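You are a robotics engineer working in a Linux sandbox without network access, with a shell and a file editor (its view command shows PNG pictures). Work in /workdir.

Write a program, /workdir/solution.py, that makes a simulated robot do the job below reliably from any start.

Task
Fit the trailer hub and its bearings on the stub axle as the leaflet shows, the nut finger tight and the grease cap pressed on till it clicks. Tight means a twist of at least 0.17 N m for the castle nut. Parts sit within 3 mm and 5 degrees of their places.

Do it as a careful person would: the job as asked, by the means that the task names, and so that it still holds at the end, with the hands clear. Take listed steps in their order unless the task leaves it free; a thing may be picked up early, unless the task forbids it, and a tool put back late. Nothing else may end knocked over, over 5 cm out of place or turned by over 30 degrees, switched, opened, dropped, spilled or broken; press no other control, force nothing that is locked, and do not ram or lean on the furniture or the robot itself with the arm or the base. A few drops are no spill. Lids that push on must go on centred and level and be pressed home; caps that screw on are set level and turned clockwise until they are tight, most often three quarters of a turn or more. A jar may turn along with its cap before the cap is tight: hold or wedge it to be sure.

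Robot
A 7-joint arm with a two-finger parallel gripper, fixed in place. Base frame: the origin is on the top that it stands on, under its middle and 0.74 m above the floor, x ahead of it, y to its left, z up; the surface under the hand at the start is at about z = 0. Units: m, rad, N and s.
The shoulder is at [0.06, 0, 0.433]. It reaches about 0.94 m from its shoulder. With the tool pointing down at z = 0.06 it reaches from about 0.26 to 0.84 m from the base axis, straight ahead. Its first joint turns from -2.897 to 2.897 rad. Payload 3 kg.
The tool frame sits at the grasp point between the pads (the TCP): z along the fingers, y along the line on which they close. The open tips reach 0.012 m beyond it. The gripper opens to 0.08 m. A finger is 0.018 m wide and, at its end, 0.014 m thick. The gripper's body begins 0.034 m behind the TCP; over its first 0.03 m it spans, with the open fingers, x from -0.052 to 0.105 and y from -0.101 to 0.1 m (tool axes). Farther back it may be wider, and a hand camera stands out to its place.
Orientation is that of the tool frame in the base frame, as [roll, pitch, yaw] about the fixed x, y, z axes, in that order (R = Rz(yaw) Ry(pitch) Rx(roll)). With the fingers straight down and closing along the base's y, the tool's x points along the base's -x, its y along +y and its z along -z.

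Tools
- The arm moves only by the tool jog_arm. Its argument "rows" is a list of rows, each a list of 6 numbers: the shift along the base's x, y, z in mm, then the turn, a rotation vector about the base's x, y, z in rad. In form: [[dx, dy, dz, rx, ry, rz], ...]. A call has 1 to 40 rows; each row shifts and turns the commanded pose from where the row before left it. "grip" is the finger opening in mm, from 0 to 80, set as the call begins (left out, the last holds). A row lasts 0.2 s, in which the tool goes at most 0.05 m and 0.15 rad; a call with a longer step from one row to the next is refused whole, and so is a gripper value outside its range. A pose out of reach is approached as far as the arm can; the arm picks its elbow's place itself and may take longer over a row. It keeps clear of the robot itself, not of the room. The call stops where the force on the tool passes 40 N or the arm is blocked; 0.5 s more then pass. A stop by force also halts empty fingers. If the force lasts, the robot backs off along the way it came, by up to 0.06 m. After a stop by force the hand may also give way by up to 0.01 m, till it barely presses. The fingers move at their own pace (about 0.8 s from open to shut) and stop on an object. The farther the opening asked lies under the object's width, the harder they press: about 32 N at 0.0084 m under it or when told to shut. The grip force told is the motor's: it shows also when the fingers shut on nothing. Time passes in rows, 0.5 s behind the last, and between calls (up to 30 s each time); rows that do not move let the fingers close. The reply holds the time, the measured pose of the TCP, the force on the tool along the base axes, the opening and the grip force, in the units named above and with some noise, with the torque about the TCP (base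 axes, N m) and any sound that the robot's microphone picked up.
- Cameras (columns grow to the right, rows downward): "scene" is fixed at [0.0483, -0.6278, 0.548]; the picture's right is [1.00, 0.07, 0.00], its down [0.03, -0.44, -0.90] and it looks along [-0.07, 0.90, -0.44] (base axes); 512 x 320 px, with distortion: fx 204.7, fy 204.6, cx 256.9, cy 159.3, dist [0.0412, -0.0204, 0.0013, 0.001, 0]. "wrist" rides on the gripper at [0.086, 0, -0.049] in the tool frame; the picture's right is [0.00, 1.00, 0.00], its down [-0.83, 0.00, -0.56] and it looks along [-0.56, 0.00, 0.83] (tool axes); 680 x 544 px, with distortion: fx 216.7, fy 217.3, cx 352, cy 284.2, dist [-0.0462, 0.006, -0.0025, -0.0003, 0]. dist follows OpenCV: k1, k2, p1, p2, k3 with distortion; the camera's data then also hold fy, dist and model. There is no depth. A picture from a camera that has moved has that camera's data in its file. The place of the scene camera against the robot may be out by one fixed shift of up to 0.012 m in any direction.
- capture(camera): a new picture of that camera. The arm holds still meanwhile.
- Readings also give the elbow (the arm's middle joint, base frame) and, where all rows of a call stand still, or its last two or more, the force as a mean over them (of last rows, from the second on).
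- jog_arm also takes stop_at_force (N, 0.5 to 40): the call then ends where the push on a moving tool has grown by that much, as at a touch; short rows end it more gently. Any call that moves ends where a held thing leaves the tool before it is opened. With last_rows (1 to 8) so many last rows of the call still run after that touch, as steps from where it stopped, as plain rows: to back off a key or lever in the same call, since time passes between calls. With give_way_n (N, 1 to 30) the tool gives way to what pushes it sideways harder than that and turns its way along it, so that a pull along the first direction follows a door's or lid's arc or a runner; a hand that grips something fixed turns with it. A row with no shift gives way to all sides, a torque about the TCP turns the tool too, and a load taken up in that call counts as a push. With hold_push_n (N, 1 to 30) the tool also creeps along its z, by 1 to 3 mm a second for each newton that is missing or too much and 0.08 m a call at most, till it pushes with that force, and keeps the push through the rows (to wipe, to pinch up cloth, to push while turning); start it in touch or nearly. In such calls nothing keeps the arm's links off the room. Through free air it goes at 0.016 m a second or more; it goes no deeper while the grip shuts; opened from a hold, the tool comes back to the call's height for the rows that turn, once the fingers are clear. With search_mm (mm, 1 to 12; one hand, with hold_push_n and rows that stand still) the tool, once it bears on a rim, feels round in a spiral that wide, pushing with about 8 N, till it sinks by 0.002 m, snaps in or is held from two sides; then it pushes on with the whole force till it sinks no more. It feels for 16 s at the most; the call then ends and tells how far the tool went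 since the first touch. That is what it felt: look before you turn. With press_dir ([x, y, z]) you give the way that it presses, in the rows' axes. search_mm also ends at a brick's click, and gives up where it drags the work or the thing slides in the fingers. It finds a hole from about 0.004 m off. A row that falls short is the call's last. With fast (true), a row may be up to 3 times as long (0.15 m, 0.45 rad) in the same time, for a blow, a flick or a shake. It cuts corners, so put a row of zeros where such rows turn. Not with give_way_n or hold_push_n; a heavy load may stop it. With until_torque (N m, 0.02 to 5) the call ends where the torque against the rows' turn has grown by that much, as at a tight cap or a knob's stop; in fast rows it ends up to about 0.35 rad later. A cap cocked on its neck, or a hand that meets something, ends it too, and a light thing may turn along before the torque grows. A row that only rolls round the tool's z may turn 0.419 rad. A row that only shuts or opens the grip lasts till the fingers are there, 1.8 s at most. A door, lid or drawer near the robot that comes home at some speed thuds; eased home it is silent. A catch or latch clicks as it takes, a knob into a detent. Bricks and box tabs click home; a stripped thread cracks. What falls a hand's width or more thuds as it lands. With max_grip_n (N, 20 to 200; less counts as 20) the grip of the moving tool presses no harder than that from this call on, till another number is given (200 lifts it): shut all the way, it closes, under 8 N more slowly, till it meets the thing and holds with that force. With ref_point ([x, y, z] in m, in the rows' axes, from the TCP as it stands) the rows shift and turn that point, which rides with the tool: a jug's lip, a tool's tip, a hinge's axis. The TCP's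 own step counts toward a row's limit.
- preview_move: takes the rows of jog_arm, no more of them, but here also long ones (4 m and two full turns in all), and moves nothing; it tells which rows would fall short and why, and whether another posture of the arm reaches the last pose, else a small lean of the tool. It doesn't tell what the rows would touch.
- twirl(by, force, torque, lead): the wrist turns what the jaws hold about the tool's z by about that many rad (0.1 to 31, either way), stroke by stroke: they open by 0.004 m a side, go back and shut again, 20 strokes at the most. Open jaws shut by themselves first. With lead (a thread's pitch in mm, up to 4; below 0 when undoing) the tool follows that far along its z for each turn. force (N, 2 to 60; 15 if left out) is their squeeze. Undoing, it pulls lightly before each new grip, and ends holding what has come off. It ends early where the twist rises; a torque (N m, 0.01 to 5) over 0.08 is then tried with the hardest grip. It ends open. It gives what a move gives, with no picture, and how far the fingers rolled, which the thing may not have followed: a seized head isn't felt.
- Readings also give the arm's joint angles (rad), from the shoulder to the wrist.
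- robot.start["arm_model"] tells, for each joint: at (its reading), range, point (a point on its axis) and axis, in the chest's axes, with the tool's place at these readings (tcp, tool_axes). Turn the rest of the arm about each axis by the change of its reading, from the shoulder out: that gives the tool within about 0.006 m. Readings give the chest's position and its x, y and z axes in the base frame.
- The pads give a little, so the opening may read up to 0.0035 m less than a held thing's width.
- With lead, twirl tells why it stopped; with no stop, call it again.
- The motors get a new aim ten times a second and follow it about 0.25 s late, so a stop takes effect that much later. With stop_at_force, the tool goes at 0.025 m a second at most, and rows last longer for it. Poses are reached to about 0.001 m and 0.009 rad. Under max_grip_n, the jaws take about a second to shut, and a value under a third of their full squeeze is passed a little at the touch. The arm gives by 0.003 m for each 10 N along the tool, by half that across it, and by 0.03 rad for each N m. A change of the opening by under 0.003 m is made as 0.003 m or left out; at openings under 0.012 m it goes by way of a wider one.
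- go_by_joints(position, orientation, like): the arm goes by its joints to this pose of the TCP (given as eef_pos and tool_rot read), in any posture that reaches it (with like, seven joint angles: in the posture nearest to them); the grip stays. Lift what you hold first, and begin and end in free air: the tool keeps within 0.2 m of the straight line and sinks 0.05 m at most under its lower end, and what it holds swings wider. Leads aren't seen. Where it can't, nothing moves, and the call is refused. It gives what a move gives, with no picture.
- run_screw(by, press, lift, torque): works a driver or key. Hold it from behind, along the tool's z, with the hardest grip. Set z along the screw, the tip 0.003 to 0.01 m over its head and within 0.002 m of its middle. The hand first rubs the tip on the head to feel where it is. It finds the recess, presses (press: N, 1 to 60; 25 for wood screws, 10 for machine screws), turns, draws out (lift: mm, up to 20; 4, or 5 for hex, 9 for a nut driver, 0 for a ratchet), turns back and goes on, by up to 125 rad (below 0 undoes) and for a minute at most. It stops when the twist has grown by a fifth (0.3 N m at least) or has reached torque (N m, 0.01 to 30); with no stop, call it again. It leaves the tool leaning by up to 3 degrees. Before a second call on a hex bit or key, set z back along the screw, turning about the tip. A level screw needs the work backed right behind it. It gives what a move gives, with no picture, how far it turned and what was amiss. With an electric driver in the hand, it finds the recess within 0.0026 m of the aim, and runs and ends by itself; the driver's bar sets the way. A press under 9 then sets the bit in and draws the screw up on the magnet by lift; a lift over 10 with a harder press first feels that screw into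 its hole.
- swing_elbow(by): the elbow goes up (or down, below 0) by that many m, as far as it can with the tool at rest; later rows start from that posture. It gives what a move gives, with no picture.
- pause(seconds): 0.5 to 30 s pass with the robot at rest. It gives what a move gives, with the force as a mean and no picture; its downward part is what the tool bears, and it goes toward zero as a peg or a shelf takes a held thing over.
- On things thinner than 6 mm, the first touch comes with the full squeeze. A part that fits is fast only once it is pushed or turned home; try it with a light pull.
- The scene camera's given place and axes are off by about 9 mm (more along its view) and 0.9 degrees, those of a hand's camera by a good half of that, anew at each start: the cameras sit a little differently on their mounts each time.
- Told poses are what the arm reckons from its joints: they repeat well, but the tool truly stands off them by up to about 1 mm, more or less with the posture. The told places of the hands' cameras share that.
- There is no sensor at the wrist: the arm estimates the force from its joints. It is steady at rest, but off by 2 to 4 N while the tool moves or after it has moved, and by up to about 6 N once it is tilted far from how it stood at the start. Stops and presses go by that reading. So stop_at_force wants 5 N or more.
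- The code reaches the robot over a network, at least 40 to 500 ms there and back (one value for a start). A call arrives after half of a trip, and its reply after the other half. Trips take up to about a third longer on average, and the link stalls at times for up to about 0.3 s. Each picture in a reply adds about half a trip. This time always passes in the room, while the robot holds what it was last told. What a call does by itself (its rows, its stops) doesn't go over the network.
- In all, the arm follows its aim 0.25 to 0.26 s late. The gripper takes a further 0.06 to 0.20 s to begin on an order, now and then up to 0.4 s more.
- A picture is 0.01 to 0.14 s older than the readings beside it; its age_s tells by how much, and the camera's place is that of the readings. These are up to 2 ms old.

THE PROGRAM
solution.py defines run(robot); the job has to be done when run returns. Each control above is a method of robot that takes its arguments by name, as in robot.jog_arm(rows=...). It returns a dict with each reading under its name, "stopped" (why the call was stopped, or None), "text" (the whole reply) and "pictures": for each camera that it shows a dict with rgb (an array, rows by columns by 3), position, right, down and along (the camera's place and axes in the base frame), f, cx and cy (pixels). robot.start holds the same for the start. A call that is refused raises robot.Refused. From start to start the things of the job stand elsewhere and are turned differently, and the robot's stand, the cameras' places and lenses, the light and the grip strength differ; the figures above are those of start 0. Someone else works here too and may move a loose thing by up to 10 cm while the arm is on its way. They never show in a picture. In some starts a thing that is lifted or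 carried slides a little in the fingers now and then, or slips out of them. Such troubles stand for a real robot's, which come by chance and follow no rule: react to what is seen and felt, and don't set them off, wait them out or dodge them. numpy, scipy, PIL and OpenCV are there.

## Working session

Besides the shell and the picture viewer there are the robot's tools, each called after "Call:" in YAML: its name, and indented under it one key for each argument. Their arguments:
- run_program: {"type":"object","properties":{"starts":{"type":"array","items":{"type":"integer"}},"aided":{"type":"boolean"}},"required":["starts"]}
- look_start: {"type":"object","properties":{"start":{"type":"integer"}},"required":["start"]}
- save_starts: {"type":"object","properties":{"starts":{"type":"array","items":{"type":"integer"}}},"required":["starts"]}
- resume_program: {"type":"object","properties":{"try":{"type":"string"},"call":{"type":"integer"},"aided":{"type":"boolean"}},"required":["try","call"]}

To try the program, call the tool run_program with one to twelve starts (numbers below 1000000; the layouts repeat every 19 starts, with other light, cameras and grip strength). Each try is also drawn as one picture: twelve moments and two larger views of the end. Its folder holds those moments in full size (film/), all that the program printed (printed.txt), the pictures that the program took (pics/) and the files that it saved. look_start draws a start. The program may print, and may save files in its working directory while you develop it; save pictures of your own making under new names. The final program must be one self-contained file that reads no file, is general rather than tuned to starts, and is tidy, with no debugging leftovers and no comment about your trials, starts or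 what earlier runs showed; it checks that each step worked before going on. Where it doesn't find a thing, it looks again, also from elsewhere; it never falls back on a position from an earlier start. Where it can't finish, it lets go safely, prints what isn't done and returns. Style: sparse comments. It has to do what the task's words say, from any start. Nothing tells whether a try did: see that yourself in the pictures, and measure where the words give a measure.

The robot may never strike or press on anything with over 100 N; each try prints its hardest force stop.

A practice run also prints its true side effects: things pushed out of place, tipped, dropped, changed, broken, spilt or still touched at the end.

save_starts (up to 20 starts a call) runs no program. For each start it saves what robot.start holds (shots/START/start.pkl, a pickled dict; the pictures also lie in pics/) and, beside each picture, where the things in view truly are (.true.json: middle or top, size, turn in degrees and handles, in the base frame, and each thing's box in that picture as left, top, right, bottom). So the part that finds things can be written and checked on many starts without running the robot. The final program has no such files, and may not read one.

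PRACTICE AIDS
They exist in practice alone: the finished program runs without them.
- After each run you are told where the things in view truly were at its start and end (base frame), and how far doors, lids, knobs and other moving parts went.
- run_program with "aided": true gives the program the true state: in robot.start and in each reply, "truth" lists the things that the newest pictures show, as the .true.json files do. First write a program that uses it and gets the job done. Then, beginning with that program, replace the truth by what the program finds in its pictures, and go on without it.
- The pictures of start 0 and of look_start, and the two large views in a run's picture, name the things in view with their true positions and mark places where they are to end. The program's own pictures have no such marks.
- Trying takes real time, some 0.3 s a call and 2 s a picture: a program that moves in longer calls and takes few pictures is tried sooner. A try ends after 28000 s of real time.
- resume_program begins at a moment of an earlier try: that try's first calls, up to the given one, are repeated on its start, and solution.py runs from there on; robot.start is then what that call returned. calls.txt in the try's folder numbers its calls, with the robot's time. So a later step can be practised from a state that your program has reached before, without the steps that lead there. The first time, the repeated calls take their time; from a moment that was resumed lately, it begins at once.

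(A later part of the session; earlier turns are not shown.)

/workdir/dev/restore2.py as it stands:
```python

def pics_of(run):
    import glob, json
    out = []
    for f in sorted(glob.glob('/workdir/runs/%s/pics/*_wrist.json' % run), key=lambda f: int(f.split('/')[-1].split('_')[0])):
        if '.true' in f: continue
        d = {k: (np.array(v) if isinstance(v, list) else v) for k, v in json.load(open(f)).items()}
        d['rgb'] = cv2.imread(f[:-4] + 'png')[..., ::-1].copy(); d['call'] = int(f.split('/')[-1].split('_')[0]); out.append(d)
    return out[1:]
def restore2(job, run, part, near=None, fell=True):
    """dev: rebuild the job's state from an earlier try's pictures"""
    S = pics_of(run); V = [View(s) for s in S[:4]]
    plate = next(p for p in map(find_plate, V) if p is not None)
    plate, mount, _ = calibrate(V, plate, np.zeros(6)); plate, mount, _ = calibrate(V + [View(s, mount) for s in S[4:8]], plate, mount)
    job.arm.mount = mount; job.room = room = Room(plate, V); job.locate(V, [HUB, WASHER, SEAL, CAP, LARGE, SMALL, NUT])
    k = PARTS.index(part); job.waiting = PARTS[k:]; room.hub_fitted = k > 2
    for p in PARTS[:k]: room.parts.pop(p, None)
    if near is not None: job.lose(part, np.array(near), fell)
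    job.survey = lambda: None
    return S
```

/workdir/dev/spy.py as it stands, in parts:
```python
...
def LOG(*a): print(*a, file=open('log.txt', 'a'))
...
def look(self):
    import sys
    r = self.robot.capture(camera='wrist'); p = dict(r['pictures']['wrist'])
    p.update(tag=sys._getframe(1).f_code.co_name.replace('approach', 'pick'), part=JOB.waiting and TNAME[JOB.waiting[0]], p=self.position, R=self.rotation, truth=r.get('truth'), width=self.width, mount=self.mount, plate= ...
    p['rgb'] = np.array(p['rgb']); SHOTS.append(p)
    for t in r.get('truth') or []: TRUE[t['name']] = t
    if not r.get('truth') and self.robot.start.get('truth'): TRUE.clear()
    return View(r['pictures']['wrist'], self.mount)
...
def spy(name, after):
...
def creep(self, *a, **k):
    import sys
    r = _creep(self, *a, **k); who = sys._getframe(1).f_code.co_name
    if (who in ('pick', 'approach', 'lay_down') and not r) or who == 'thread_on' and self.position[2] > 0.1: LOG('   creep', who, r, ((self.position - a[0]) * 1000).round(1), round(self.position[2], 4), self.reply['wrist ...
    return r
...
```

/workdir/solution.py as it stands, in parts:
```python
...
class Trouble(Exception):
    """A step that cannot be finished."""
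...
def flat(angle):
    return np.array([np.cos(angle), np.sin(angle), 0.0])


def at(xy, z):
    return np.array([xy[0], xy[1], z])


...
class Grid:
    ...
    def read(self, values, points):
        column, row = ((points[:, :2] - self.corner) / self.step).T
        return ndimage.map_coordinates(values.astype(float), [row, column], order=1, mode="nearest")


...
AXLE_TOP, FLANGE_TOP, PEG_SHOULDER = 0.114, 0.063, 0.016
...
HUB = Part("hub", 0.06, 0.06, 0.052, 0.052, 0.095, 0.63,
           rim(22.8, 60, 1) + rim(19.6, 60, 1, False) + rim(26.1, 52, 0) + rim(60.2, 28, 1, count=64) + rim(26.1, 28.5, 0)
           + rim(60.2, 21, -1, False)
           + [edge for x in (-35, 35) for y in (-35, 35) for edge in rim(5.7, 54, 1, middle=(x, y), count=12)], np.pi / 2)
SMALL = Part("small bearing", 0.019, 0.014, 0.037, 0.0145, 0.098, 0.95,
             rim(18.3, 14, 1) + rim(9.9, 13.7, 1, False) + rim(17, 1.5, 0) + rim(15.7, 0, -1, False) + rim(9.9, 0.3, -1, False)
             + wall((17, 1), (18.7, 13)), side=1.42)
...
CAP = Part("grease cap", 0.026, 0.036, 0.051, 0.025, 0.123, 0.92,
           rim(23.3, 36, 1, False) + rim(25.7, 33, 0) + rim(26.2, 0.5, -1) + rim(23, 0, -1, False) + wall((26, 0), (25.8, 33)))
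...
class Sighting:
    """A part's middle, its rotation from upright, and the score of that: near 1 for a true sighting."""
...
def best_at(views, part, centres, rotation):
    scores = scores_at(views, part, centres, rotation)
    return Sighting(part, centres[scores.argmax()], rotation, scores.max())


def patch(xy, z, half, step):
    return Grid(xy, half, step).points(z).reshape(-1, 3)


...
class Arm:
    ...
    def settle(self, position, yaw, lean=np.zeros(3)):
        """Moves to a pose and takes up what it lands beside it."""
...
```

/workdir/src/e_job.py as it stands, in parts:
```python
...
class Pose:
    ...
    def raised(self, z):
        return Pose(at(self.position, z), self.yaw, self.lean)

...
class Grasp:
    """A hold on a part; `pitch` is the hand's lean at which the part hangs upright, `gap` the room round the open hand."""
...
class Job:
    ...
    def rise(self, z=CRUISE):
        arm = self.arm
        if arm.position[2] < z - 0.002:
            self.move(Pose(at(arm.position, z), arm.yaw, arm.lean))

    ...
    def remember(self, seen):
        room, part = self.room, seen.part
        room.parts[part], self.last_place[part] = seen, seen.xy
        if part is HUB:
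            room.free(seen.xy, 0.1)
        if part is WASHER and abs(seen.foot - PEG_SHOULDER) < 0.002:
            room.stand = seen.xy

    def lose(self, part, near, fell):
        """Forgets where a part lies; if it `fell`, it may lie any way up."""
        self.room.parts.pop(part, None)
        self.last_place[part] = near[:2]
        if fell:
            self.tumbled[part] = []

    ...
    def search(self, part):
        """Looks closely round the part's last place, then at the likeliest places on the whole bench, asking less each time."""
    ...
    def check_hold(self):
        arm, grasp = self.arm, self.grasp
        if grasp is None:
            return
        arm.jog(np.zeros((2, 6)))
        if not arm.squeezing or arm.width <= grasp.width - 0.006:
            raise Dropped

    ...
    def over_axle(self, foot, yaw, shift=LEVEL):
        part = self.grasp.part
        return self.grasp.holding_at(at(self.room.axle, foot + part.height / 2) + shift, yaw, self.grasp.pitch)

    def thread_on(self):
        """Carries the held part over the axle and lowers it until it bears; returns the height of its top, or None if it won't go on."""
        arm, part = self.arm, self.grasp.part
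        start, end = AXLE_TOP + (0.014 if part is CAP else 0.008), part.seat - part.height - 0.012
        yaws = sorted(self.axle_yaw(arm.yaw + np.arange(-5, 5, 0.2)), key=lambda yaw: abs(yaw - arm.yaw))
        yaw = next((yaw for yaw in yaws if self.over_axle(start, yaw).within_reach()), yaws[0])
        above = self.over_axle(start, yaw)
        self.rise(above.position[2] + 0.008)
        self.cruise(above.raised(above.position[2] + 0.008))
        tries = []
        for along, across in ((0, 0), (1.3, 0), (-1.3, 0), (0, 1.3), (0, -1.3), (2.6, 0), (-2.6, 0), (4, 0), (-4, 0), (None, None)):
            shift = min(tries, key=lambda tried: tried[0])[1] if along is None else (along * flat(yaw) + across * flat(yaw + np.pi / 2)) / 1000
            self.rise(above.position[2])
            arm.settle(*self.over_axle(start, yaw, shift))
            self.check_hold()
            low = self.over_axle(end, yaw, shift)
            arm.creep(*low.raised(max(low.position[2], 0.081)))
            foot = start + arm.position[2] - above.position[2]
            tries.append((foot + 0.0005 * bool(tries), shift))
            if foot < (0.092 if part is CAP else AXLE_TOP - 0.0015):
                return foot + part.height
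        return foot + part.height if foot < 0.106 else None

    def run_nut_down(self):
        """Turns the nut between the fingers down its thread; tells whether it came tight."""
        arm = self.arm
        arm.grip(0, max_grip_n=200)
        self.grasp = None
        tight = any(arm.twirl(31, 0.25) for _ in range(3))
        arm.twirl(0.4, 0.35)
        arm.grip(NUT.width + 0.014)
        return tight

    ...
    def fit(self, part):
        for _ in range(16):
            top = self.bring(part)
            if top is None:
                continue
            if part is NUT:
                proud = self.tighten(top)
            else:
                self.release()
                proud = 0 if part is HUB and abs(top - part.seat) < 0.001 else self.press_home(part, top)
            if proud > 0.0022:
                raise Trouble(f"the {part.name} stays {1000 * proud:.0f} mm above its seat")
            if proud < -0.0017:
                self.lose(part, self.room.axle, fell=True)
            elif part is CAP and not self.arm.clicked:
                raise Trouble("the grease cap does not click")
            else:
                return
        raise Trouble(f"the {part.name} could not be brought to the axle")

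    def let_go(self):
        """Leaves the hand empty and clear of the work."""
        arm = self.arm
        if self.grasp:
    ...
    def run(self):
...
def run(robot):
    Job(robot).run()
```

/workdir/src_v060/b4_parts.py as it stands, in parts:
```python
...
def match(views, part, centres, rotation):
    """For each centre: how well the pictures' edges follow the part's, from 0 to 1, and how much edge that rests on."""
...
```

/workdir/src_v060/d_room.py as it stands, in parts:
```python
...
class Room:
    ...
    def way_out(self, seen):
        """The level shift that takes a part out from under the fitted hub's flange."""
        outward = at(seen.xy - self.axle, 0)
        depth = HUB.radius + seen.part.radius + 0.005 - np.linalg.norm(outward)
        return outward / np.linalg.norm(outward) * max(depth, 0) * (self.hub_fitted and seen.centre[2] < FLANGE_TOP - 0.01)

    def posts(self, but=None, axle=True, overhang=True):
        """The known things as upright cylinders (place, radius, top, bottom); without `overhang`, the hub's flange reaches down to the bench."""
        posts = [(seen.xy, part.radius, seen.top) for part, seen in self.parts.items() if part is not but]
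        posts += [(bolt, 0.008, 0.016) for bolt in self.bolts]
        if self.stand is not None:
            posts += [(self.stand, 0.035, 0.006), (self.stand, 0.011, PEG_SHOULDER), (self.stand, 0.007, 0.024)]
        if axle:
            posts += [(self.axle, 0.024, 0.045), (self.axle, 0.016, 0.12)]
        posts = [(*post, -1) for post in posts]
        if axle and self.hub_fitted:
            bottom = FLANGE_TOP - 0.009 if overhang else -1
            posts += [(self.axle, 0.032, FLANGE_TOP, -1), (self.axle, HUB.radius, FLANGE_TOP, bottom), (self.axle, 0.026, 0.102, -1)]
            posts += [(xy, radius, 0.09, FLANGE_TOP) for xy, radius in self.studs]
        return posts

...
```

```bash
cd /workdir && python - <<'E'
p='src/e_job.py'; s=open(p).read()
old=s[s.index("        tries = []\n        for along, across"):s.index("    def run_nut_down(self):")]
new='''        for along, across in ((0, 0), (1.3, 0), (-1.3, 0), (0, 1.3), (0, -1.3), (2.6, 0), (-2.6, 0), (4, 0), (-4, 0)):
            shift = (along * flat(yaw) + across * flat(yaw + np.pi / 2)) / 1000
            self.rise(above.position[2])
            arm.settle(*self.over_axle(start, yaw, shift))
            self.check_hold()
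            low = self.over_axle(end, yaw, shift)
            arm.creep(*low.raised(max(low.position[2], 0.081)))
            foot = start + arm.position[2] - above.position[2]
            if part is CAP and foot >= on:
                foot -= self.sag()
            if foot < on:
                return foot + part.height
        return None

    def sag(self):
        """How far a picture shows the held part to have slid down in the fingers."""
        arm, grasp = self.arm, self.grasp
        centre = arm.position + arm.rotation @ grasp.offset
        places = np.vstack([patch(centre, centre[2] - sag, 0.005, 0.001) for sag in np.arange(0, 0.022, 0.001)])
        seen = best_at([arm.look()], grasp.part, places, np.eye(3))
        return centre[2] - seen.centre[2] if seen.score > 0.55 else 0

'''
s=s.replace(old,new)
s=s.replace('''        start, end = AXLE_TOP + (0.014 if part is CAP else 0.008), part.seat - part.height - 0.012
''','''        start, on = (AXLE_TOP + 0.014, 0.092) if part is CAP else (AXLE_TOP + 0.008, AXLE_TOP - 0.0015)
        end = part.seat - part.height - 0.012
''')
old=s[s.index("            if proud > 0.0022:\n"):s.index('''        raise Trouble(f"the {part.name} could not be brought''')]
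new='''            if proud < -0.0017:
                self.lose(part, self.room.axle, fell=True)
            elif part is CAP and not self.arm.clicked:
                # A cap that does not click sits cocked: it is taken off and set on anew.
                self.tumbled[part] = []
                self.remember(Sighting(part, at(self.room.axle, part.seat - part.height / 2), np.eye(3), 1))
            elif proud > 0.0022:
                raise Trouble(f"the {part.name} stays {1000 * proud:.0f} mm above its seat")
            else:
                return
'''
s=s.replace(old,new)
s=s.replace('''could not be brought to the axle''','''could not be brought to its seat''')
open(p,'w').write(s)
E
sed -n '/def thread_on/,/def run_nut_down/p' src/e_job.py
cat > dev/r217.py <<'E'

def main(job):
    restore2(job, '060_start217', CAP)
    arm = job.arm; seen = job.room.parts.pop(CAP)
    job.grasp = Grasp(seen, Pose(arm.position, arm.yaw), 0.0, 0.065, 0.01); job.grasp.offset = np.array([0, 0, 0.0065]); job.grasp.width = 0.0503
    job.run()
spy('sag', lambda j, r: '%.4f' % r)
E
cat > dev/r217b.py <<'E'

def main(job):
    restore2(job, '060_start217', CAP)
    job.tumbled[CAP] = []
    job.remember(Sighting(CAP, at(job.room.axle, CAP.seat - CAP.height / 2), np.eye(3), 1))
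    pick = job.pick; count = [0]
    def limited(part):
        count[0] += 1
        if count[0] > 4: raise Trouble('test limit')
        pick(part)
    job.pick = limited
    job.run()
spy('sag', lambda j, r: '%.4f' % r)
E
cat src/*.py dev/spy.py dev/restore2.py dev/r217.py > solution.py
```

```text
    def thread_on(self):
        """Carries the held part over the axle and lowers it until it bears; returns the height of its top, or None if it won't go on."""
        arm, part = self.arm, self.grasp.part
        start, on = (AXLE_TOP + 0.014, 0.092) if part is CAP else (AXLE_TOP + 0.008, AXLE_TOP - 0.0015)
        end = part.seat - part.height - 0.012
        yaws = sorted(self.axle_yaw(arm.yaw + np.arange(-5, 5, 0.2)), key=lambda yaw: abs(yaw - arm.yaw))
        yaw = next((yaw for yaw in yaws if self.over_axle(start, yaw).within_reach()), yaws[0])
        above = self.over_axle(start, yaw)
        self.rise(above.position[2] + 0.008)
        self.cruise(above.raised(above.position[2] + 0.008))
        for along, across in ((0, 0), (1.3, 0), (-1.3, 0), (0, 1.3), (0, -1.3), (2.6, 0), (-2.6, 0), (4, 0), (-4, 0)):
            shift = (along * flat(yaw) + across * flat(yaw + np.pi / 2)) / 1000
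            self.rise(above.position[2])
            arm.settle(*self.over_axle(start, yaw, shift))
            self.check_hold()
            low = self.over_axle(end, yaw, shift)
            arm.creep(*low.raised(max(low.position[2], 0.081)))
            foot = start + arm.position[2] - above.position[2]
            if part is CAP and foot >= on:
                foot -= self.sag()
            if foot < on:
                return foot + part.height
        return None

    def sag(self):
        """How far a picture shows the held part to have slid down in the fingers."""
        arm, grasp = self.arm, self.grasp
        centre = arm.position + arm.rotation @ grasp.offset
        places = np.vstack([patch(centre, centre[2] - sag, 0.005, 0.001) for sag in np.arange(0, 0.022, 0.001)])
        seen = best_at([arm.look()], grasp.part, places, np.eye(3))
        return centre[2] - seen.centre[2] if seen.score > 0.55 else 0

    def run_nut_down(self):
```

Call:
resume_program:
  try: "060_start217"
  call: 342
  aided: true

```text
start 217: the program ran to its end; ended at 1084 s after 21 calls; force stops 0; side effects: none; picture: runs/064_start217/film.png
truly, at the start (base frame, m): hub oil seal middle [0.685, 0.333, 0.005], turned -144.0 degrees; large taper bearing middle [0.461, 0.283, 0.008], turned 19.0 degrees; trailer hub middle [0.311, -0.015, 0.03], turned -153.0 degrees; small taper bearing middle [0.655, 0.128, 0.007], turned 73.0 degrees; thrust washer middle [0.67, 0.246, 0.018], turned -135.0 degrees; castle nut middle [0.431, 0.055, 0.008], turned -34.0 degrees; grease cap middle [0.36, 0.237, 0.018], turned -171.0 degrees; hub leaflet middle [0.742, -0.039, 0.133], turned -135.0 degrees
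truly, at the end (base frame, m): trailer hub middle [0.484, 0.152, 0.065], turned -151.0 degrees; grease cap middle [0.484, 0.152, 0.105], turned -170.0 degrees; hub leaflet middle [0.742, -0.039, 0.133], turned -135.0 degrees
Done: the hub is fitted, the nut is tight and the cap is on.
```

```bash
cd /workdir && cut -c1-150 runs/064_start217/log.txt; cat src/*.py dev/spy.py dev/restore2.py dev/r217b.py > solution.py
```

```text
   creep thread_on False [ 0.4  0.7 21.3] 0.1208 [1.6, -0.1, 3.2]
1058 sag 0.0080
1058 thread_on foot 0.0883
  ~ 1079.0 snap
1082 press_home grease cap proud 0.1
```

Call:
resume_program:
  try: "060_start217"
  call: 455
  aided: true

```text
start 217: the program ran to its end; ended at 1344 s after 1 calls; force stops 0; side effects: none; picture: runs/065_start217/film.png
truly, at the start (base frame, m): hub oil seal middle [0.685, 0.333, 0.005], turned -144.0 degrees; large taper bearing middle [0.461, 0.283, 0.008], turned 19.0 degrees; trailer hub middle [0.311, -0.015, 0.03], turned -153.0 degrees; small taper bearing middle [0.655, 0.128, 0.007], turned 73.0 degrees; thrust washer middle [0.67, 0.246, 0.018], turned -135.0 degrees; castle nut middle [0.431, 0.055, 0.008], turned -34.0 degrees; grease cap middle [0.36, 0.237, 0.018], turned -171.0 degrees; hub leaflet middle [0.742, -0.039, 0.133], turned -135.0 degrees
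truly, at the end (base frame, m): trailer hub middle [0.484, 0.152, 0.065], turned -151.0 degrees; grease cap middle [0.484, 0.152, 0.105], turned -159.0 degrees; hub leaflet middle [0.742, -0.039, 0.133], turned -135.0 degrees
solution.py:685: RuntimeWarning: invalid value encountered in divide
  return outward / np.linalg.norm(outward) * max(depth, 0) * (self.hub_fitted and seen.centre[2] < FLANGE_TOP - 0.01)
Stopped: cannot convert float NaN to integer. Not fitted: grease cap.
```

```bash
cd /workdir && python - <<'E'
p='src/d_room.py'; s=open(p).read()
old=s[s.index("        outward = at(seen.xy - self.axle, 0)\n"):s.index("    def posts(self")]
new='''        outward = at(seen.xy - self.axle, 0)
        depth = HUB.radius + seen.part.radius + 0.005 - np.linalg.norm(outward)
        beneath = self.hub_fitted and depth > 0 and seen.centre[2] < FLANGE_TOP - 0.01
        return depth * outward / np.linalg.norm(outward) if beneath else np.zeros(3)

'''
s=s.replace(old,new); open(p,'w').write(s)
E
cat > dev/r217c.py <<'E'

def main(job):
    restore2(job, '060_start217', CAP)
    arm = job.arm; seen = job.room.parts.pop(CAP)
    job.grasp = Grasp(seen, Pose(arm.position, arm.yaw), 0.0, 0.065, 0.01); job.grasp.offset = np.array([0, 0, 0.0145]); job.grasp.width = 0.0503
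    thread = job.thread_on; faults = [(0.005, 0.0), (0.0, 0.007), (-0.008, 0.002), (0.004, -0.004)]
    def faulty():
        if not faults: return thread()
        a, b = faults.pop(0); shift = a * flat(arm.yaw) + b * flat(arm.yaw + np.pi / 2)
        above = job.over_axle(0.13, arm.yaw, shift); job.rise(above.position[2]); arm.settle(*above); job.check_hold()
        arm.creep(*job.over_axle(0.08, arm.yaw, shift)); foot = 0.13 + arm.position[2] - above.position[2]; LOG('FAULT', a, b, foot)
        return foot + CAP.height
    job.thread_on = faulty
    pick = job.pick; count = [0]
    def limited(part):
        count[0] += 1
        if count[0] > 8: raise Trouble('test limit')
        pick(part)
    job.pick = limited
    job.run()
spy('sag', lambda j, r: '%.4f' % r)
E
cat src/*.py dev/spy.py dev/restore2.py dev/r217c.py > solution.py
```

```text
(no output)
```

Call:
resume_program:
  try: "060_start217"
  call: 342
  aided: true

```text
start 217: the program ran to its end; ended at 1086 s after 20 calls; force stops 0; side effects: none; picture: runs/066_start217/film.png
truly, at the start (base frame, m): hub oil seal middle [0.685, 0.333, 0.005], turned -144.0 degrees; large taper bearing middle [0.461, 0.283, 0.008], turned 19.0 degrees; trailer hub middle [0.311, -0.015, 0.03], turned -153.0 degrees; small taper bearing middle [0.655, 0.128, 0.007], turned 73.0 degrees; thrust washer middle [0.67, 0.246, 0.018], turned -135.0 degrees; castle nut middle [0.431, 0.055, 0.008], turned -34.0 degrees; grease cap middle [0.36, 0.237, 0.018], turned -171.0 degrees; hub leaflet middle [0.742, -0.039, 0.133], turned -135.0 degrees
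truly, at the end (base frame, m): trailer hub middle [0.484, 0.152, 0.065], turned -151.0 degrees; grease cap middle [0.484, 0.152, 0.105], turned -173.0 degrees; hub leaflet middle [0.742, -0.039, 0.133], turned -135.0 degrees
Done: the hub is fitted, the nut is tight and the cap is on.
```

```bash
cd /workdir && cut -c1-120 runs/066_start217/log.txt; sed -i 's/faults = \[.*\]$/faults = [(0.008, 0.003), (0.0, -0.009), (-0.010, 0.0)]/' dev/r217c.py; cat src/*.py dev/spy.py dev/restore2.py dev/r217c.py > solution.py
```

```text
FAULT 0.005 0.0 0.0925
  ~ 1081.1 snap
1084 press_home grease cap proud 0.0
```

Call:
resume_program:
  try: "060_start217"
  call: 342
  aided: true

```text
start 217: the program ran to its end; ended at 1557 s after 219 calls; force stops 0; side effects: none; picture: runs/067_start217/film.png
truly, at the start (base frame, m): hub oil seal middle [0.685, 0.333, 0.005], turned -144.0 degrees; large taper bearing middle [0.461, 0.283, 0.008], turned 19.0 degrees; trailer hub middle [0.311, -0.015, 0.03], turned -153.0 degrees; small taper bearing middle [0.655, 0.128, 0.007], turned 73.0 degrees; thrust washer middle [0.67, 0.246, 0.018], turned -135.0 degrees; castle nut middle [0.431, 0.055, 0.008], turned -34.0 degrees; grease cap middle [0.36, 0.237, 0.018], turned -171.0 degrees; hub leaflet middle [0.742, -0.039, 0.133], turned -135.0 degrees
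truly, at the end (base frame, m): trailer hub middle [0.484, 0.152, 0.065], turned -151.0 degrees; grease cap middle [0.484, 0.152, 0.105], turned 178.0 degrees; hub leaflet middle [0.742, -0.039, 0.133], turned -135.0 degrees
Done: the hub is fitted, the nut is tight and the cap is on.
```

```bash
cd /workdir && cut -c1-130 runs/067_start217/log.txt | grep -v "press [0-9]"
```

```text
FAULT 0.008 0.003 0.10089999999999996
1212 press_home grease cap proud 7.1
1215 plan_grasp gap 0.006 yaw -1.02 pitch -2.01 lean 0.85 open 14 depth 7
1222 confirm grease cap sc 0.41 tilt 10 at [0.495, 0.143, 0.109] err [3.3, -3.6, 1.9] true tilt 19
1222 pick FAILED grease cap
  unwound [ 1.9  1.  -1.1  2.6  0.1  0.   1.6] [ 0.4  0.2 -0.   2.2  0.   0.7 -0.8]
1244 confirm grease cap sc 0.52 tilt 11 at [0.494, 0.146, 0.109] err [1.5, -1.3, 2.3] true tilt 19
1262 pick grease cap width 0.0515 force 22.0 offset [-0.   0.2  6.9]
FAULT 0.0 -0.009 0.1068778219868366
1426 press_home grease cap proud 6.5
1435 confirm grease cap sc 0.55 tilt 165 at [0.487, 0.157, 0.11] err [1.8, -4.3, 3.4] true tilt 18
1435 pick FAILED grease cap
1435 plan_grasp gap 0.003 yaw 1.07 pitch -2.09 lean 0.79 open 14 depth 7
1448 confirm grease cap sc 0.48 tilt 13 at [0.485, 0.158, 0.11] err [0.0, -3.1, 2.9] true tilt 18
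1466 pick grease cap width 0.0502 force 21.7 offset [ 0.5 -0.2  7.4]
FAULT -0.01 0.0 0.1059098347660227
  ~ 1520.2 snap
1555 press_home grease cap proud 0.2
```

```bash
cd /workdir && cat > dev/r216.py <<'E'

def main(job):
    restore2(job, '060_start216', SMALL, (0.189, 0.299), False)
    job.waiting = [SMALL]
    pick = job.pick; count = [0]
    def limited(part):
        count[0] += 1
        if count[0] > 4: raise Trouble('test limit')
        pick(part)
    job.pick = limited
    job.run()
E
cat src/*.py dev/spy.py dev/restore2.py dev/r216.py > solution.py
```

```text
(no output)
```

Call:
resume_program:
  try: "060_start216"
  call: 161
  aided: true

```text
start 216: the program ran to its end; ended at 450 s after 118 calls; force stops 1, the hardest at 40 N; side effects: none; picture: runs/068_start216/film.png
truly, at the start (base frame, m): hub oil seal middle [0.329, 0.14, 0.005], turned 109.0 degrees; large taper bearing middle [0.305, 0.331, 0.008], turned -121.0 degrees; trailer hub middle [0.349, 0.68, 0.03], turned -98.0 degrees; small taper bearing middle [0.189, 0.299, 0.007], turned 50.0 degrees; thrust washer middle [0.25, 0.252, 0.018], turned 90.0 degrees; castle nut middle [0.351, 0.205, 0.008], turned 58.0 degrees; grease cap middle [0.399, 0.32, 0.018], turned 121.0 degrees; hub leaflet middle [-0.004, 0.485, 0.133], turned 90.0 degrees
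truly, at the end (base frame, m): trailer hub middle [0.315, 0.45, 0.065], turned -98.0 degrees; small taper bearing middle [0.315, 0.45, 0.091], turned 50.0 degrees; thrust washer middle [0.25, 0.252, 0.018], turned 90.0 degrees; castle nut middle [0.351, 0.205, 0.008], turned 58.0 degrees; grease cap middle [0.399, 0.32, 0.018], turned 121.0 degrees; hub leaflet middle [-0.004, 0.485, 0.133], turned 90.0 degrees
Done: the hub is fitted, the nut is tight and the cap is on.
```

```bash
cd /workdir && cut -c1-150 runs/068_start216/log.txt; awk '{printf "%s:%s:%s ", $1,$2,substr($4,1,3)}' runs/060_start212/calls.txt | cut -c1-100; grep -i "force\|stop" runs/060_start212/calls.txt | head; cat runs/060_start212/printed.txt
```

```text
363 sweep [0.195 0.306 0.155] [ 1.7  0.2 -0.4  2.9  0.6  0.1  1.1]
363 likeliest merit 1.23 small bearing sc 0.91 tilt 0 at [0.149, 0.231, 0.007] err [0.3, 0.2, 0.0] true tilt 0
363 plan_grasp gap 0.013 yaw -0.85 pitch -0.52 lean 0.52 open 14 depth 10
382 plan_grasp gap 0.013 yaw -0.86 pitch -0.52 lean 0.52 open 14 depth 10
395 confirm small bearing sc 0.91 tilt 0 at [0.149, 0.232, 0.007] err [0.0, 0.7, 0.0] true tilt 0
409 pick small bearing width 0.0372 force 18.4 offset [-0.7 -0.3  9.6]
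  short 410.5 [0.152 0.233 0.07 ] [ 1.28  0.46 -0.12  2.73  0.94  0.53 -0.13]
   creep thread_on False [ 0.2  0.1 22.4] 0.1101 [-0.6, -0.2, 2.5]
425 thread_on foot 0.0944
  ! 445.2 stopped in row 21: the force on the tool passed its limit at 40 N (the readings are from after the stop); the  [0.316 0.45  0.11 ] 0.0224
448 press_home small bearing proud 0.4
1:4.2:jog 2:5.7:jog 3:6.0:cap 4:9.6:jog 5:10.0:cap 6:13.6:jog 7:13.9:cap 8:17.6:jog 9:17.9:cap 10:20
Done: the hub is fitted, the nut is tight and the cap is on.
```

```bash
cd /workdir && python - <<'E'
import glob,re
for f in sorted(glob.glob('/workdir/runs/0[3-6]*/log.txt')):
    L=open(f).read().split('\n')
    for i,l in enumerate(L):
        m=re.search(r'passed its limit at (\d+) N',l)
        if m and int(m.group(1))>=46:
            nxt=next((x for x in L[i+1:] if re.match(r'\d+ ',x)),'')
            print(f.split('/')[-2],m.group(1),l.split()[1],re.search(r'row \d+',l) and re.search(r'row \d+',l).group(0),l[-32:],'|',nxt[:50])
E
awk '{printf "%s:%s:%s ", $1,$2,substr($4,1,3)}' runs/060_start212/calls.txt
```

```text
031_start64 58 251.1 row 10  the  [0.316 0.451 0.107] 0.0343 | 253 press_home hub proud 0.4
031_start66 60 674.1 None  is n [0.235 0.35  0.115] 0.0296 | 700 press_home castle nut proud 0.4
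032_start79 46 321.4 row 24 e  [ 0.35  -0.185  0.107] 0.0336 | 324 press_home hub proud 0.3
035_start72 50 1018.9 row 9  c [ 0.3   -0.235  0.136] 0.0202 | 1021 press_home grease cap proud 0.8
041_start114 60 318.9 row 40  the  [0.45  0.116 0.107] 0.0365 | 319 thread_on foot 0.0930
061_start216 48 315.9 row 11  the  [0.316 0.449 0.11 ] 0.0225 | 318 press_home small bearing proud 0.1
1:4.2:jog 2:5.7:jog 3:6.0:cap 4:9.6:jog 5:10.0:cap 6:13.6:jog 7:13.9:cap 8:17.6:jog 9:17.9:cap 10:20.5:jog 11:21.8:jog 12:23.0:jog 13:23.4:cap 14:27.0:jog 15:27.4:cap 16:31.0:jog 17:31.3:cap 18:35.0:jog 19:35.3:cap 20:60.5:jog 21:65.9:go_ 22:67.6:jog 23:68.4:pre 24:71.0:jog 25:72.3:jog 26:74.8:jog 27:75.2:cap 28:76.2:pre 29:77.5:jog 30:79.3:jog 31:79.7:cap 32:81.2:jog 33:88.6:jog 34:90.5:jog 35:92.7:jog 36:95.8:jog 37:97.0:jog 38:98.3:jog 39:107.1:jog 40:113.6:jog 41:115.4:jog 42:117.1:jog 43:117.4:pre 44:119.5:jog 45:122.2:jog 46:123.4:jog 47:124.7:jog 48:126.1:jog 49:134.9:jog 50:139.9:jog 51:141.1:jog 52:145.0:jog 53:146.6:jog 54:149.3:jog 55:150.1:pre 56:152.4:jog 57:155.0:jog 58:155.4:cap 59:156.4:pre 60:157.7:jog 61:159.6:jog 62:159.9:cap 63:161.4:jog 64:162.6:jog 65:163.9:jog 66:172.7:jog 67:174.0:jog 68:176.2:jog 69:178.5:jog 70:181.6:jog 71:182.8:jog 72:184.1:jog 73:192.9:jog 74:199.4:jog 75:201.0:jog 76:202.7:jog 77:203.0:pre 78:205.9:jog 79:208.5:jog 80:210.0:jog 81:211.2:jog 82:212.5:jog 83:221.3:jog 84:223.4:jog 85:224.6:jog 86:228.3:jog 87:230.0:jog 88:232.6:jog 89:233.0:pre 90:235.1:jog 91:237.1:jog 92:237.5:cap 93:238.1:pre 94:240.2:jog 95:242.2:jog 96:243.9:jog 97:244.2:cap 98:245.8:jog 99:247.0:jog 100:248.3:jog 101:257.1:jog 102:259.8:jog 103:262.0:jog 104:264.3:jog 105:266.8:jog 106:268.0:jog 107:269.2:jog 108:270.5:jog 109:271.8:jog 110:280.6:jog 111:289.5:jog 112:294.6:jog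 113:296.3:jog 114:297.7:jog 115:299.4:jog 116:300.6:jog 117:301.9:jog 118:308.2:jog 119:309.9:jog 120:312.2:jog 121:313.5:jog 122:314.7:jog 123:316.0:jog 124:320.7:jog 125:321.9:jog 126:323.2:jog 127:327.8:jog 128:329.1:jog 129:330.3:jog 130:331.6:jog 131:332.8:jog 132:337.6:jog 133:339.0:jog 134:340.2:jog 135:341.1:pre 136:343.2:jog 137:345.5:jog 138:345.8:cap 139:347.0:pre 140:348.2:jog 141:350.1:jog 142:350.4:cap 143:351.9:jog 144:360.2:jog 145:362.4:jog 146:364.7:jog 147:367.4:jog 148:368.6:jog 149:369.9:jog 150:371.1:jog 151:372.4:jog 152:381.2:jog 153:382.9:jog 154:384.3:jog 155:385.6:jog 156:386.9:jog 157:388.1:jog 158:394.2:jog 159:395.5:jog 160:399.1:jog 161:400.6:jog 162:401.8:jog 163:402.7:pre 164:405.0:jog 165:405.3:cap 166:406.4:pre 167:407.7:jog 168:409.6:jog 169:409.9:cap 170:411.4:jog 171:418.4:jog 172:420.7:jog 173:422.8:jog 174:425.6:jog 175:426.9:jog 176:428.1:jog 177:429.4:jog 178:430.6:jog 179:437.4:jog 180:439.1:jog 181:440.6:jog 182:443.3:jog 183:444.6:jog 184:445.8:jog 185:447.1:jog 186:451.6:jog 187:453.1:jog 188:454.3:jog 189:454.7:pre 190:462.0:jog 191:463.9:jog 192:464.2:cap 193:464.9:pre 194:466.2:jog 195:468.0:jog 196:468.4:cap 197:469.9:jog 198:471.1:jog 199:472.4:jog 200:480.9:jog 201:483.1:jog 202:484.5:pre 203:486.8:jog 204:488.9:jog 205:490.6:jog 206:493.8:jog 207:495.9:jog 208:500.5:jog 209:502.4:jog 210:505.2:jog 211:506.9:jog 212:509.0:jog 213:510.2:jog 214:510.6:cap 215:514.2:jog 216:514.5:cap 217:518.2:jog 218:518.5:cap 219:522.2:jog 220:522.5:cap 221:523.6:pre 222:526.3:jog 223:529.3:jog 224:532.0:jog 225:532.4:cap 226:533.0:pre 227:534.3:jog 228:536.2:jog 229:536.5:cap 230:538.0:jog 231:539.3:jog 232:540.5:jog 233:549.4:jog 234:550.4:jog 235:552.7:jog 236:554.9:jog 237:558.2:jog 238:559.5:jog 239:560.7:jog 240:564.6:jog 241:566.0:jog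 242:630.3:twi 243:692.2:twi 244:728.2:twi 245:740.7:twi 246:742.2:jog 247:743.6:jog 248:744.9:jog 249:746.1:jog 250:747.4:jog 251:748.6:jog 252:749.9:jog 253:756.5:jog 254:757.8:jog 255:759.1:jog 256:759.9:pre 257:764.8:jog 258:766.7:jog 259:767.0:cap 260:768.1:pre 261:769.4:jog 262:771.0:jog 263:771.4:cap 264:772.8:jog 265:774.1:jog 266:783.0:jog 267:786.0:jog 268:788.5:jog 269:790.7:jog 270:793.0:jog 271:794.2:jog 272:795.5:jog 273:804.4:jog 274:808.1:jog 275:809.9:jog 276:811.4:jog 277:812.6:jog 278:813.9:jog 279:815.1:jog 280:816.4:jog 281:820.3:jog 282:821.5:jog 283:825.2:jog 284:826.4:jog 285:827.7:jog 286:829.6:jog 
```

```bash
cd /workdir && cat > solution.py <<'E'
def run(robot):
    print(robot.start["text"][:700])
    r = robot.capture(camera="wrist")
    for t in r.get("truth") or []:
        if "nut" in t["name"]: print(t)
E
```

```text
(no output)
```

Call:
resume_program:
  try: "060_start212"
  call: 234
  aided: true

```text
start 212: the program ran to its end; ended at 551 s after 1 calls; force stops 2, the hardest at 78 N; side effects: none; picture: runs/069_start212/film.png
truly, at the start (base frame, m): hub oil seal middle [0.527, -0.042, 0.005], turned 29.0 degrees; large taper bearing middle [0.596, -0.175, 0.008], turned -54.0 degrees; trailer hub middle [0.176, -0.186, 0.03], turned 116.0 degrees; small taper bearing middle [0.459, -0.324, 0.007], turned 56.0 degrees; thrust washer middle [0.548, -0.25, 0.018], turned 180.0 degrees; castle nut middle [0.454, -0.216, 0.008], turned -142.0 degrees; grease cap middle [0.469, -0.135, 0.018], turned 132.0 degrees
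truly, at the end (base frame, m): trailer hub middle [0.35, -0.186, 0.065], turned 118.0 degrees; small taper bearing middle [0.35, -0.185, 0.091], turned 58.0 degrees; thrust washer middle [0.35, -0.185, 0.1], turned -177.0 degrees; castle nut middle [0.591, -0.105, 0.008], turned -121.0 degrees; grease cap middle [0.469, -0.135, 0.018], turned 132.0 degrees
t: 550.4
eef_pos: [0.591, -0.105, 0.0124]
tool_rot: [3.141, 0.002, 2.595]
wrist_force: [0.3, 0.3, -0.2]
torque: [0.26, 0.02, 0.39]
grip_width: 0.0396
gripper_force: 0.1
joint angles: [-0.04, 0.864, -0.105, 2.065, 0.354, 0.229, 0.093]
elbow: [0.3529, -0.0211, 0.5759]
joints allow a turn about the tool's z of: [2.443, -4.712]
chest position: [-0.0001, -0.0002, 0.4331]
chest axes: [[1.0, 0.0, 0.0], [0.0, 1.0, 0.0], [0.0, 0.0, 1.0]]
stops so far: 2, the hardest at 78 N
{'name': 'castle nut', 'centre': [0.591, -0.105, 0.008], 'size': [0.024, 0.028, 0.015], 'yaw': -121.0, 'tilt': 0, 'foot_top_z': [0.0, 0.015]}
```

```bash
cd /workdir && cat > solution.py <<'E'
def run(robot):
    print(" | ".join(l for l in robot.start["text"].split("\n") if l.split(":")[0] in ("t", "eef_pos", "wrist_force", "grip_width") or "stop" in l))
E
```

```text
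(no output)
```

Call:
resume_program:
  try: "060_start212"
  call: 119
  aided: true

```text
start 212: the program ran to its end; ended at 310 s after 0 calls; force stops 1, the hardest at 70 N; side effects: none; picture: runs/070_start212/film.png
truly, at the start (base frame, m): hub oil seal middle [0.527, -0.042, 0.005], turned 29.0 degrees; large taper bearing middle [0.596, -0.175, 0.008], turned -54.0 degrees; trailer hub middle [0.176, -0.186, 0.03], turned 116.0 degrees; small taper bearing middle [0.459, -0.324, 0.007], turned 56.0 degrees; thrust washer middle [0.548, -0.25, 0.018], turned 180.0 degrees; castle nut middle [0.454, -0.216, 0.008], turned -142.0 degrees; grease cap middle [0.469, -0.135, 0.018], turned 132.0 degrees
truly, at the end (base frame, m): trailer hub middle [0.35, -0.186, 0.065], turned 118.0 degrees; small taper bearing middle [0.459, -0.324, 0.007], turned 56.0 degrees; thrust washer middle [0.548, -0.25, 0.018], turned 180.0 degrees; castle nut middle [0.454, -0.216, 0.008], turned -142.0 degrees; grease cap middle [0.469, -0.135, 0.018], turned 132.0 degrees; hub leaflet middle [0.309, -0.478, 0.133], turned 176.0 degrees
t: 309.9 | eef_pos: [0.3498, -0.185, 0.1091] | wrist_force: [0.4, 0.3, -0.3] | grip_width: 0.0344 | stops so far: 1, the hardest at 70 N
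```

```bash
cd /workdir && cat > solution.py <<'E'
import numpy as np
def run(robot):
    def show(r): print(" | ".join(l[:110] for l in r["text"].split("\n") if l.split(":")[0] in ("t", "eef_pos", "wrist_force") or "stop" in l), r["stopped"])
    show(robot.start)
    t = [t for t in robot.capture(camera="wrist")["truth"] if t["name"] == "trailer hub"]; print(t)
    z0 = robot.start["eef_pos"][2]; z = z0
    for step in (0.8, 0.8, 0.8, 0.4, 0.4, 0.4):
        r = robot.jog_arm(rows=[[0, 0, -step, 0, 0, 0]] * 40, stop_at_force=8); print(step, end=" "); show(r)
        r = robot.jog_arm(rows=[[0, 0, 6 + np.random.rand(), 0, 0, 0], [0] * 6])
    t = [t for t in robot.capture(camera="wrist")["truth"] if t["name"] == "trailer hub"]; print(t)
E
```

```text
(no output)
```

Call:
resume_program:
  try: "060_start212"
  call: 117
  aided: true

```text
start 212: the program ran to its end; ended at 338 s after 14 calls; force stops 0; side effects: none; picture: runs/071_start212/film.png
truly, at the start (base frame, m): hub oil seal middle [0.527, -0.042, 0.005], turned 29.0 degrees; large taper bearing middle [0.596, -0.175, 0.008], turned -54.0 degrees; trailer hub middle [0.176, -0.186, 0.03], turned 116.0 degrees; small taper bearing middle [0.459, -0.324, 0.007], turned 56.0 degrees; thrust washer middle [0.548, -0.25, 0.018], turned 180.0 degrees; castle nut middle [0.454, -0.216, 0.008], turned -142.0 degrees; grease cap middle [0.469, -0.135, 0.018], turned 132.0 degrees
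truly, at the end (base frame, m): trailer hub middle [0.35, -0.186, 0.065], turned 118.0 degrees; small taper bearing middle [0.459, -0.324, 0.007], turned 56.0 degrees; thrust washer middle [0.548, -0.25, 0.018], turned 180.0 degrees; castle nut middle [0.454, -0.216, 0.008], turned -142.0 degrees; grease cap middle [0.469, -0.135, 0.018], turned 132.0 degrees; hub leaflet middle [0.309, -0.478, 0.133], turned 176.0 degrees
t: 301.9 | eef_pos: [0.3504, -0.1846, 0.1251] | wrist_force: [-0.7, 0.8, 1.0] None
[{'name': 'trailer hub', 'centre': [0.35, -0.186, 0.065], 'size': [0.12, 0.12, 0.06], 'yaw': 118.0, 'tilt': 0, 'foot_top_z': [0.035, 0.095]}]
0.8 t: 308.5 | eef_pos: [0.3501, -0.1839, 0.1076] | wrist_force: [0.3, 1.2, 0.4] | stopped in row 26: the force on the tool changed by as much as was asked; the commanded pose now lies on the r stopped in row 26: the force on the tool changed by as much as was asked; the commanded pose now lies on the row's line, as far along as the tool got
0.8 t: 313.0 | eef_pos: [0.3505, -0.1843, 0.1071] | wrist_force: [-0.2, 1.8, 1.8] | stopped in row 12: the force on the tool changed by as much as was asked; the commanded pose now lies on the r stopped in row 12: the force on the tool changed by as much as was asked; the commanded pose now lies on the row's line, as far along as the tool got
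0.8 t: 317.5 | eef_pos: [0.3505, -0.1841, 0.1072] | wrist_force: [1.0, 1.3, 0.2] | stopped in row 12: the force on the tool changed by as much as was asked; the commanded pose now lies on the r stopped in row 12: the force on the tool changed by as much as was asked; the commanded pose now lies on the row's line, as far along as the tool got
0.4 t: 323.9 | eef_pos: [0.3502, -0.1839, 0.107] | wrist_force: [-0.1, 0.1, 0.4] | stopped in row 21: the force on the tool changed by as much as was asked; the commanded pose now lies on the r stopped in row 21: the force on the tool changed by as much as was asked; the commanded pose now lies on the row's line, as far along as the tool got
0.4 t: 329.8 | eef_pos: [0.3501, -0.1841, 0.1071] | wrist_force: [0.9, 0.8, 0.6] | stopped in row 19: the force on the tool changed by as much as was asked; the commanded pose now lies on the r stopped in row 19: the force on the tool changed by as much as was asked; the commanded pose now lies on the row's line, as far along as the tool got
0.4 t: 336.2 | eef_pos: [0.3498, -0.1841, 0.107] | wrist_force: [0.0, 0.2, 0.5] | stopped in row 21: the force on the tool changed by as much as was asked; the commanded pose now lies on the r stopped in row 21: the force on the tool changed by as much as was asked; the commanded pose now lies on the row's line, as far along as the tool got
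[{'name': 'trailer hub', 'centre': [0.35, -0.186, 0.065], 'size': [0.12, 0.12, 0.06], 'yaw': 118.0, 'tilt': 0, 'foot_top_z': [0.035, 0.095]}]
```

```bash
cd /workdir; cat > solution.py <<'E'
import numpy as np, re
def run(robot):
    rng = np.random.default_rng(1); r = robot.start; home = np.array(r["eef_pos"]); res = {}; turn = 0
    for k in range(120):
        step = (0.8, 0.4)[k % 2]
        target = np.r_[home[:2] + rng.uniform(-0.0012, 0.0012, 2), 0.112 + rng.uniform(0, 0.001)]
        new = rng.uniform(-0.2, 0.2)
        r = robot.jog_arm(rows=[[0, 0, 1000 * (target[2] - r["eef_pos"][2]), 0, 0, 0], [*(1000 * (target - r["eef_pos"]))[:2], 0, 0, 0, new - turn], [0] * 6]); turn = new
        r = robot.jog_arm(rows=[[0, 0, -step, 0, 0, 0]] * int(12 / step), stop_at_force=8)
        m = re.search(r"limit at (\d+) N", str(r["stopped"]))
        res.setdefault(step, []).append(int(m.group(1)) if m else 0)
    for s, v in res.items(): print(s, len(v), [x for x in v if x])
E
```

```text
(no output)
```

Call:
resume_program:
  try: "060_start212"
  call: 117
  aided: true

```text
start 212: the program crashed; ended at 592 s after 121 calls; force stops 32, the hardest at 66 N; side effects: wh hub is still touched; picture: runs/072_start212/film.png
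truly, at the start (base frame, m): hub oil seal middle [0.527, -0.042, 0.005], turned 29.0 degrees; large taper bearing middle [0.596, -0.175, 0.008], turned -54.0 degrees; trailer hub middle [0.176, -0.186, 0.03], turned 116.0 degrees; small taper bearing middle [0.459, -0.324, 0.007], turned 56.0 degrees; thrust washer middle [0.548, -0.25, 0.018], turned 180.0 degrees; castle nut middle [0.454, -0.216, 0.008], turned -142.0 degrees; grease cap middle [0.469, -0.135, 0.018], turned 132.0 degrees
truly, at the end (base frame, m): trailer hub middle [0.351, -0.186, 0.065], turned 117.0 degrees; small taper bearing middle [0.459, -0.324, 0.007], turned 56.0 degrees; thrust washer middle [0.548, -0.25, 0.018], turned 180.0 degrees; castle nut middle [0.454, -0.216, 0.008], turned -142.0 degrees; grease cap middle [0.469, -0.135, 0.018], turned 132.0 degrees; hub leaflet middle [0.309, -0.478, 0.133], turned 176.0 degrees
Traceback (most recent call last):
  File "solution.py", line 8, in run
    r = robot.jog_arm(rows=[[0, 0, 1000 * (target[2] - r["eef_pos"][2]), 0, 0, 0], [*(1000 * (target - r["eef_pos"]))[:2], 0, 0, 0, new - turn], [0] * 6]); turn = new
Refused: row 2 steps farther than a row can; nothing moved
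```

```bash
cd /workdir && cat > solution.py <<'E'
import numpy as np, re
def run(robot):
    rng = np.random.default_rng(1); r = robot.start; home = np.array(r["eef_pos"]); res = {}
    def force(r):
        m = re.search(r"limit at (\d+) N", str(r["stopped"])); return int(m.group(1)) if m else 0
    for k in range(90):
        step = (0.8, 0.4, 0.25)[k % 3]
        target = np.r_[home[:2] + rng.uniform(-0.001, 0.001, 2), 0.112 + rng.uniform(0, 0.001)]
        r = robot.jog_arm(rows=[[0, 0, 1000 * (target[2] - r["eef_pos"][2]), 0, 0, 0], [0] * 6, [0] * 6, [*(1000 * (target - r["eef_pos"]))[:2], 0, 0, 0, 0], [0] * 6])
        res.setdefault("up", []).append(force(r))
        r = robot.jog_arm(rows=[[0, 0, -step, 0, 0, 0]] * int(10 / step), stop_at_force=8)
        res.setdefault(step, []).append(force(r))
    robot.jog_arm(rows=[[0, 0, 20, 0, 0, 0], [0] * 6])
    for s, v in res.items(): print(s, len(v), [x for x in v if x])
E
```

```text
(no output)
```

Call:
resume_program:
  try: "060_start212"
  call: 117
  aided: true

```text
start 212: the program ran to its end; ended at 920 s after 181 calls; force stops 10, the hardest at 72 N; side effects: none; picture: runs/073_start212/film.png
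truly, at the start (base frame, m): hub oil seal middle [0.527, -0.042, 0.005], turned 29.0 degrees; large taper bearing middle [0.596, -0.175, 0.008], turned -54.0 degrees; trailer hub middle [0.176, -0.186, 0.03], turned 116.0 degrees; small taper bearing middle [0.459, -0.324, 0.007], turned 56.0 degrees; thrust washer middle [0.548, -0.25, 0.018], turned 180.0 degrees; castle nut middle [0.454, -0.216, 0.008], turned -142.0 degrees; grease cap middle [0.469, -0.135, 0.018], turned 132.0 degrees
truly, at the end (base frame, m): trailer hub middle [0.351, -0.186, 0.065], turned 118.0 degrees; small taper bearing middle [0.459, -0.324, 0.007], turned 56.0 degrees; thrust washer middle [0.548, -0.25, 0.018], turned 180.0 degrees; castle nut middle [0.454, -0.216, 0.008], turned -142.0 degrees; grease cap middle [0.469, -0.135, 0.018], turned 132.0 degrees; hub leaflet middle [0.309, -0.478, 0.133], turned 176.0 degrees
up 90 [40]
0.8 30 [45, 56]
0.4 30 [40, 40, 45]
0.25 30 [65, 51, 72, 40]
```

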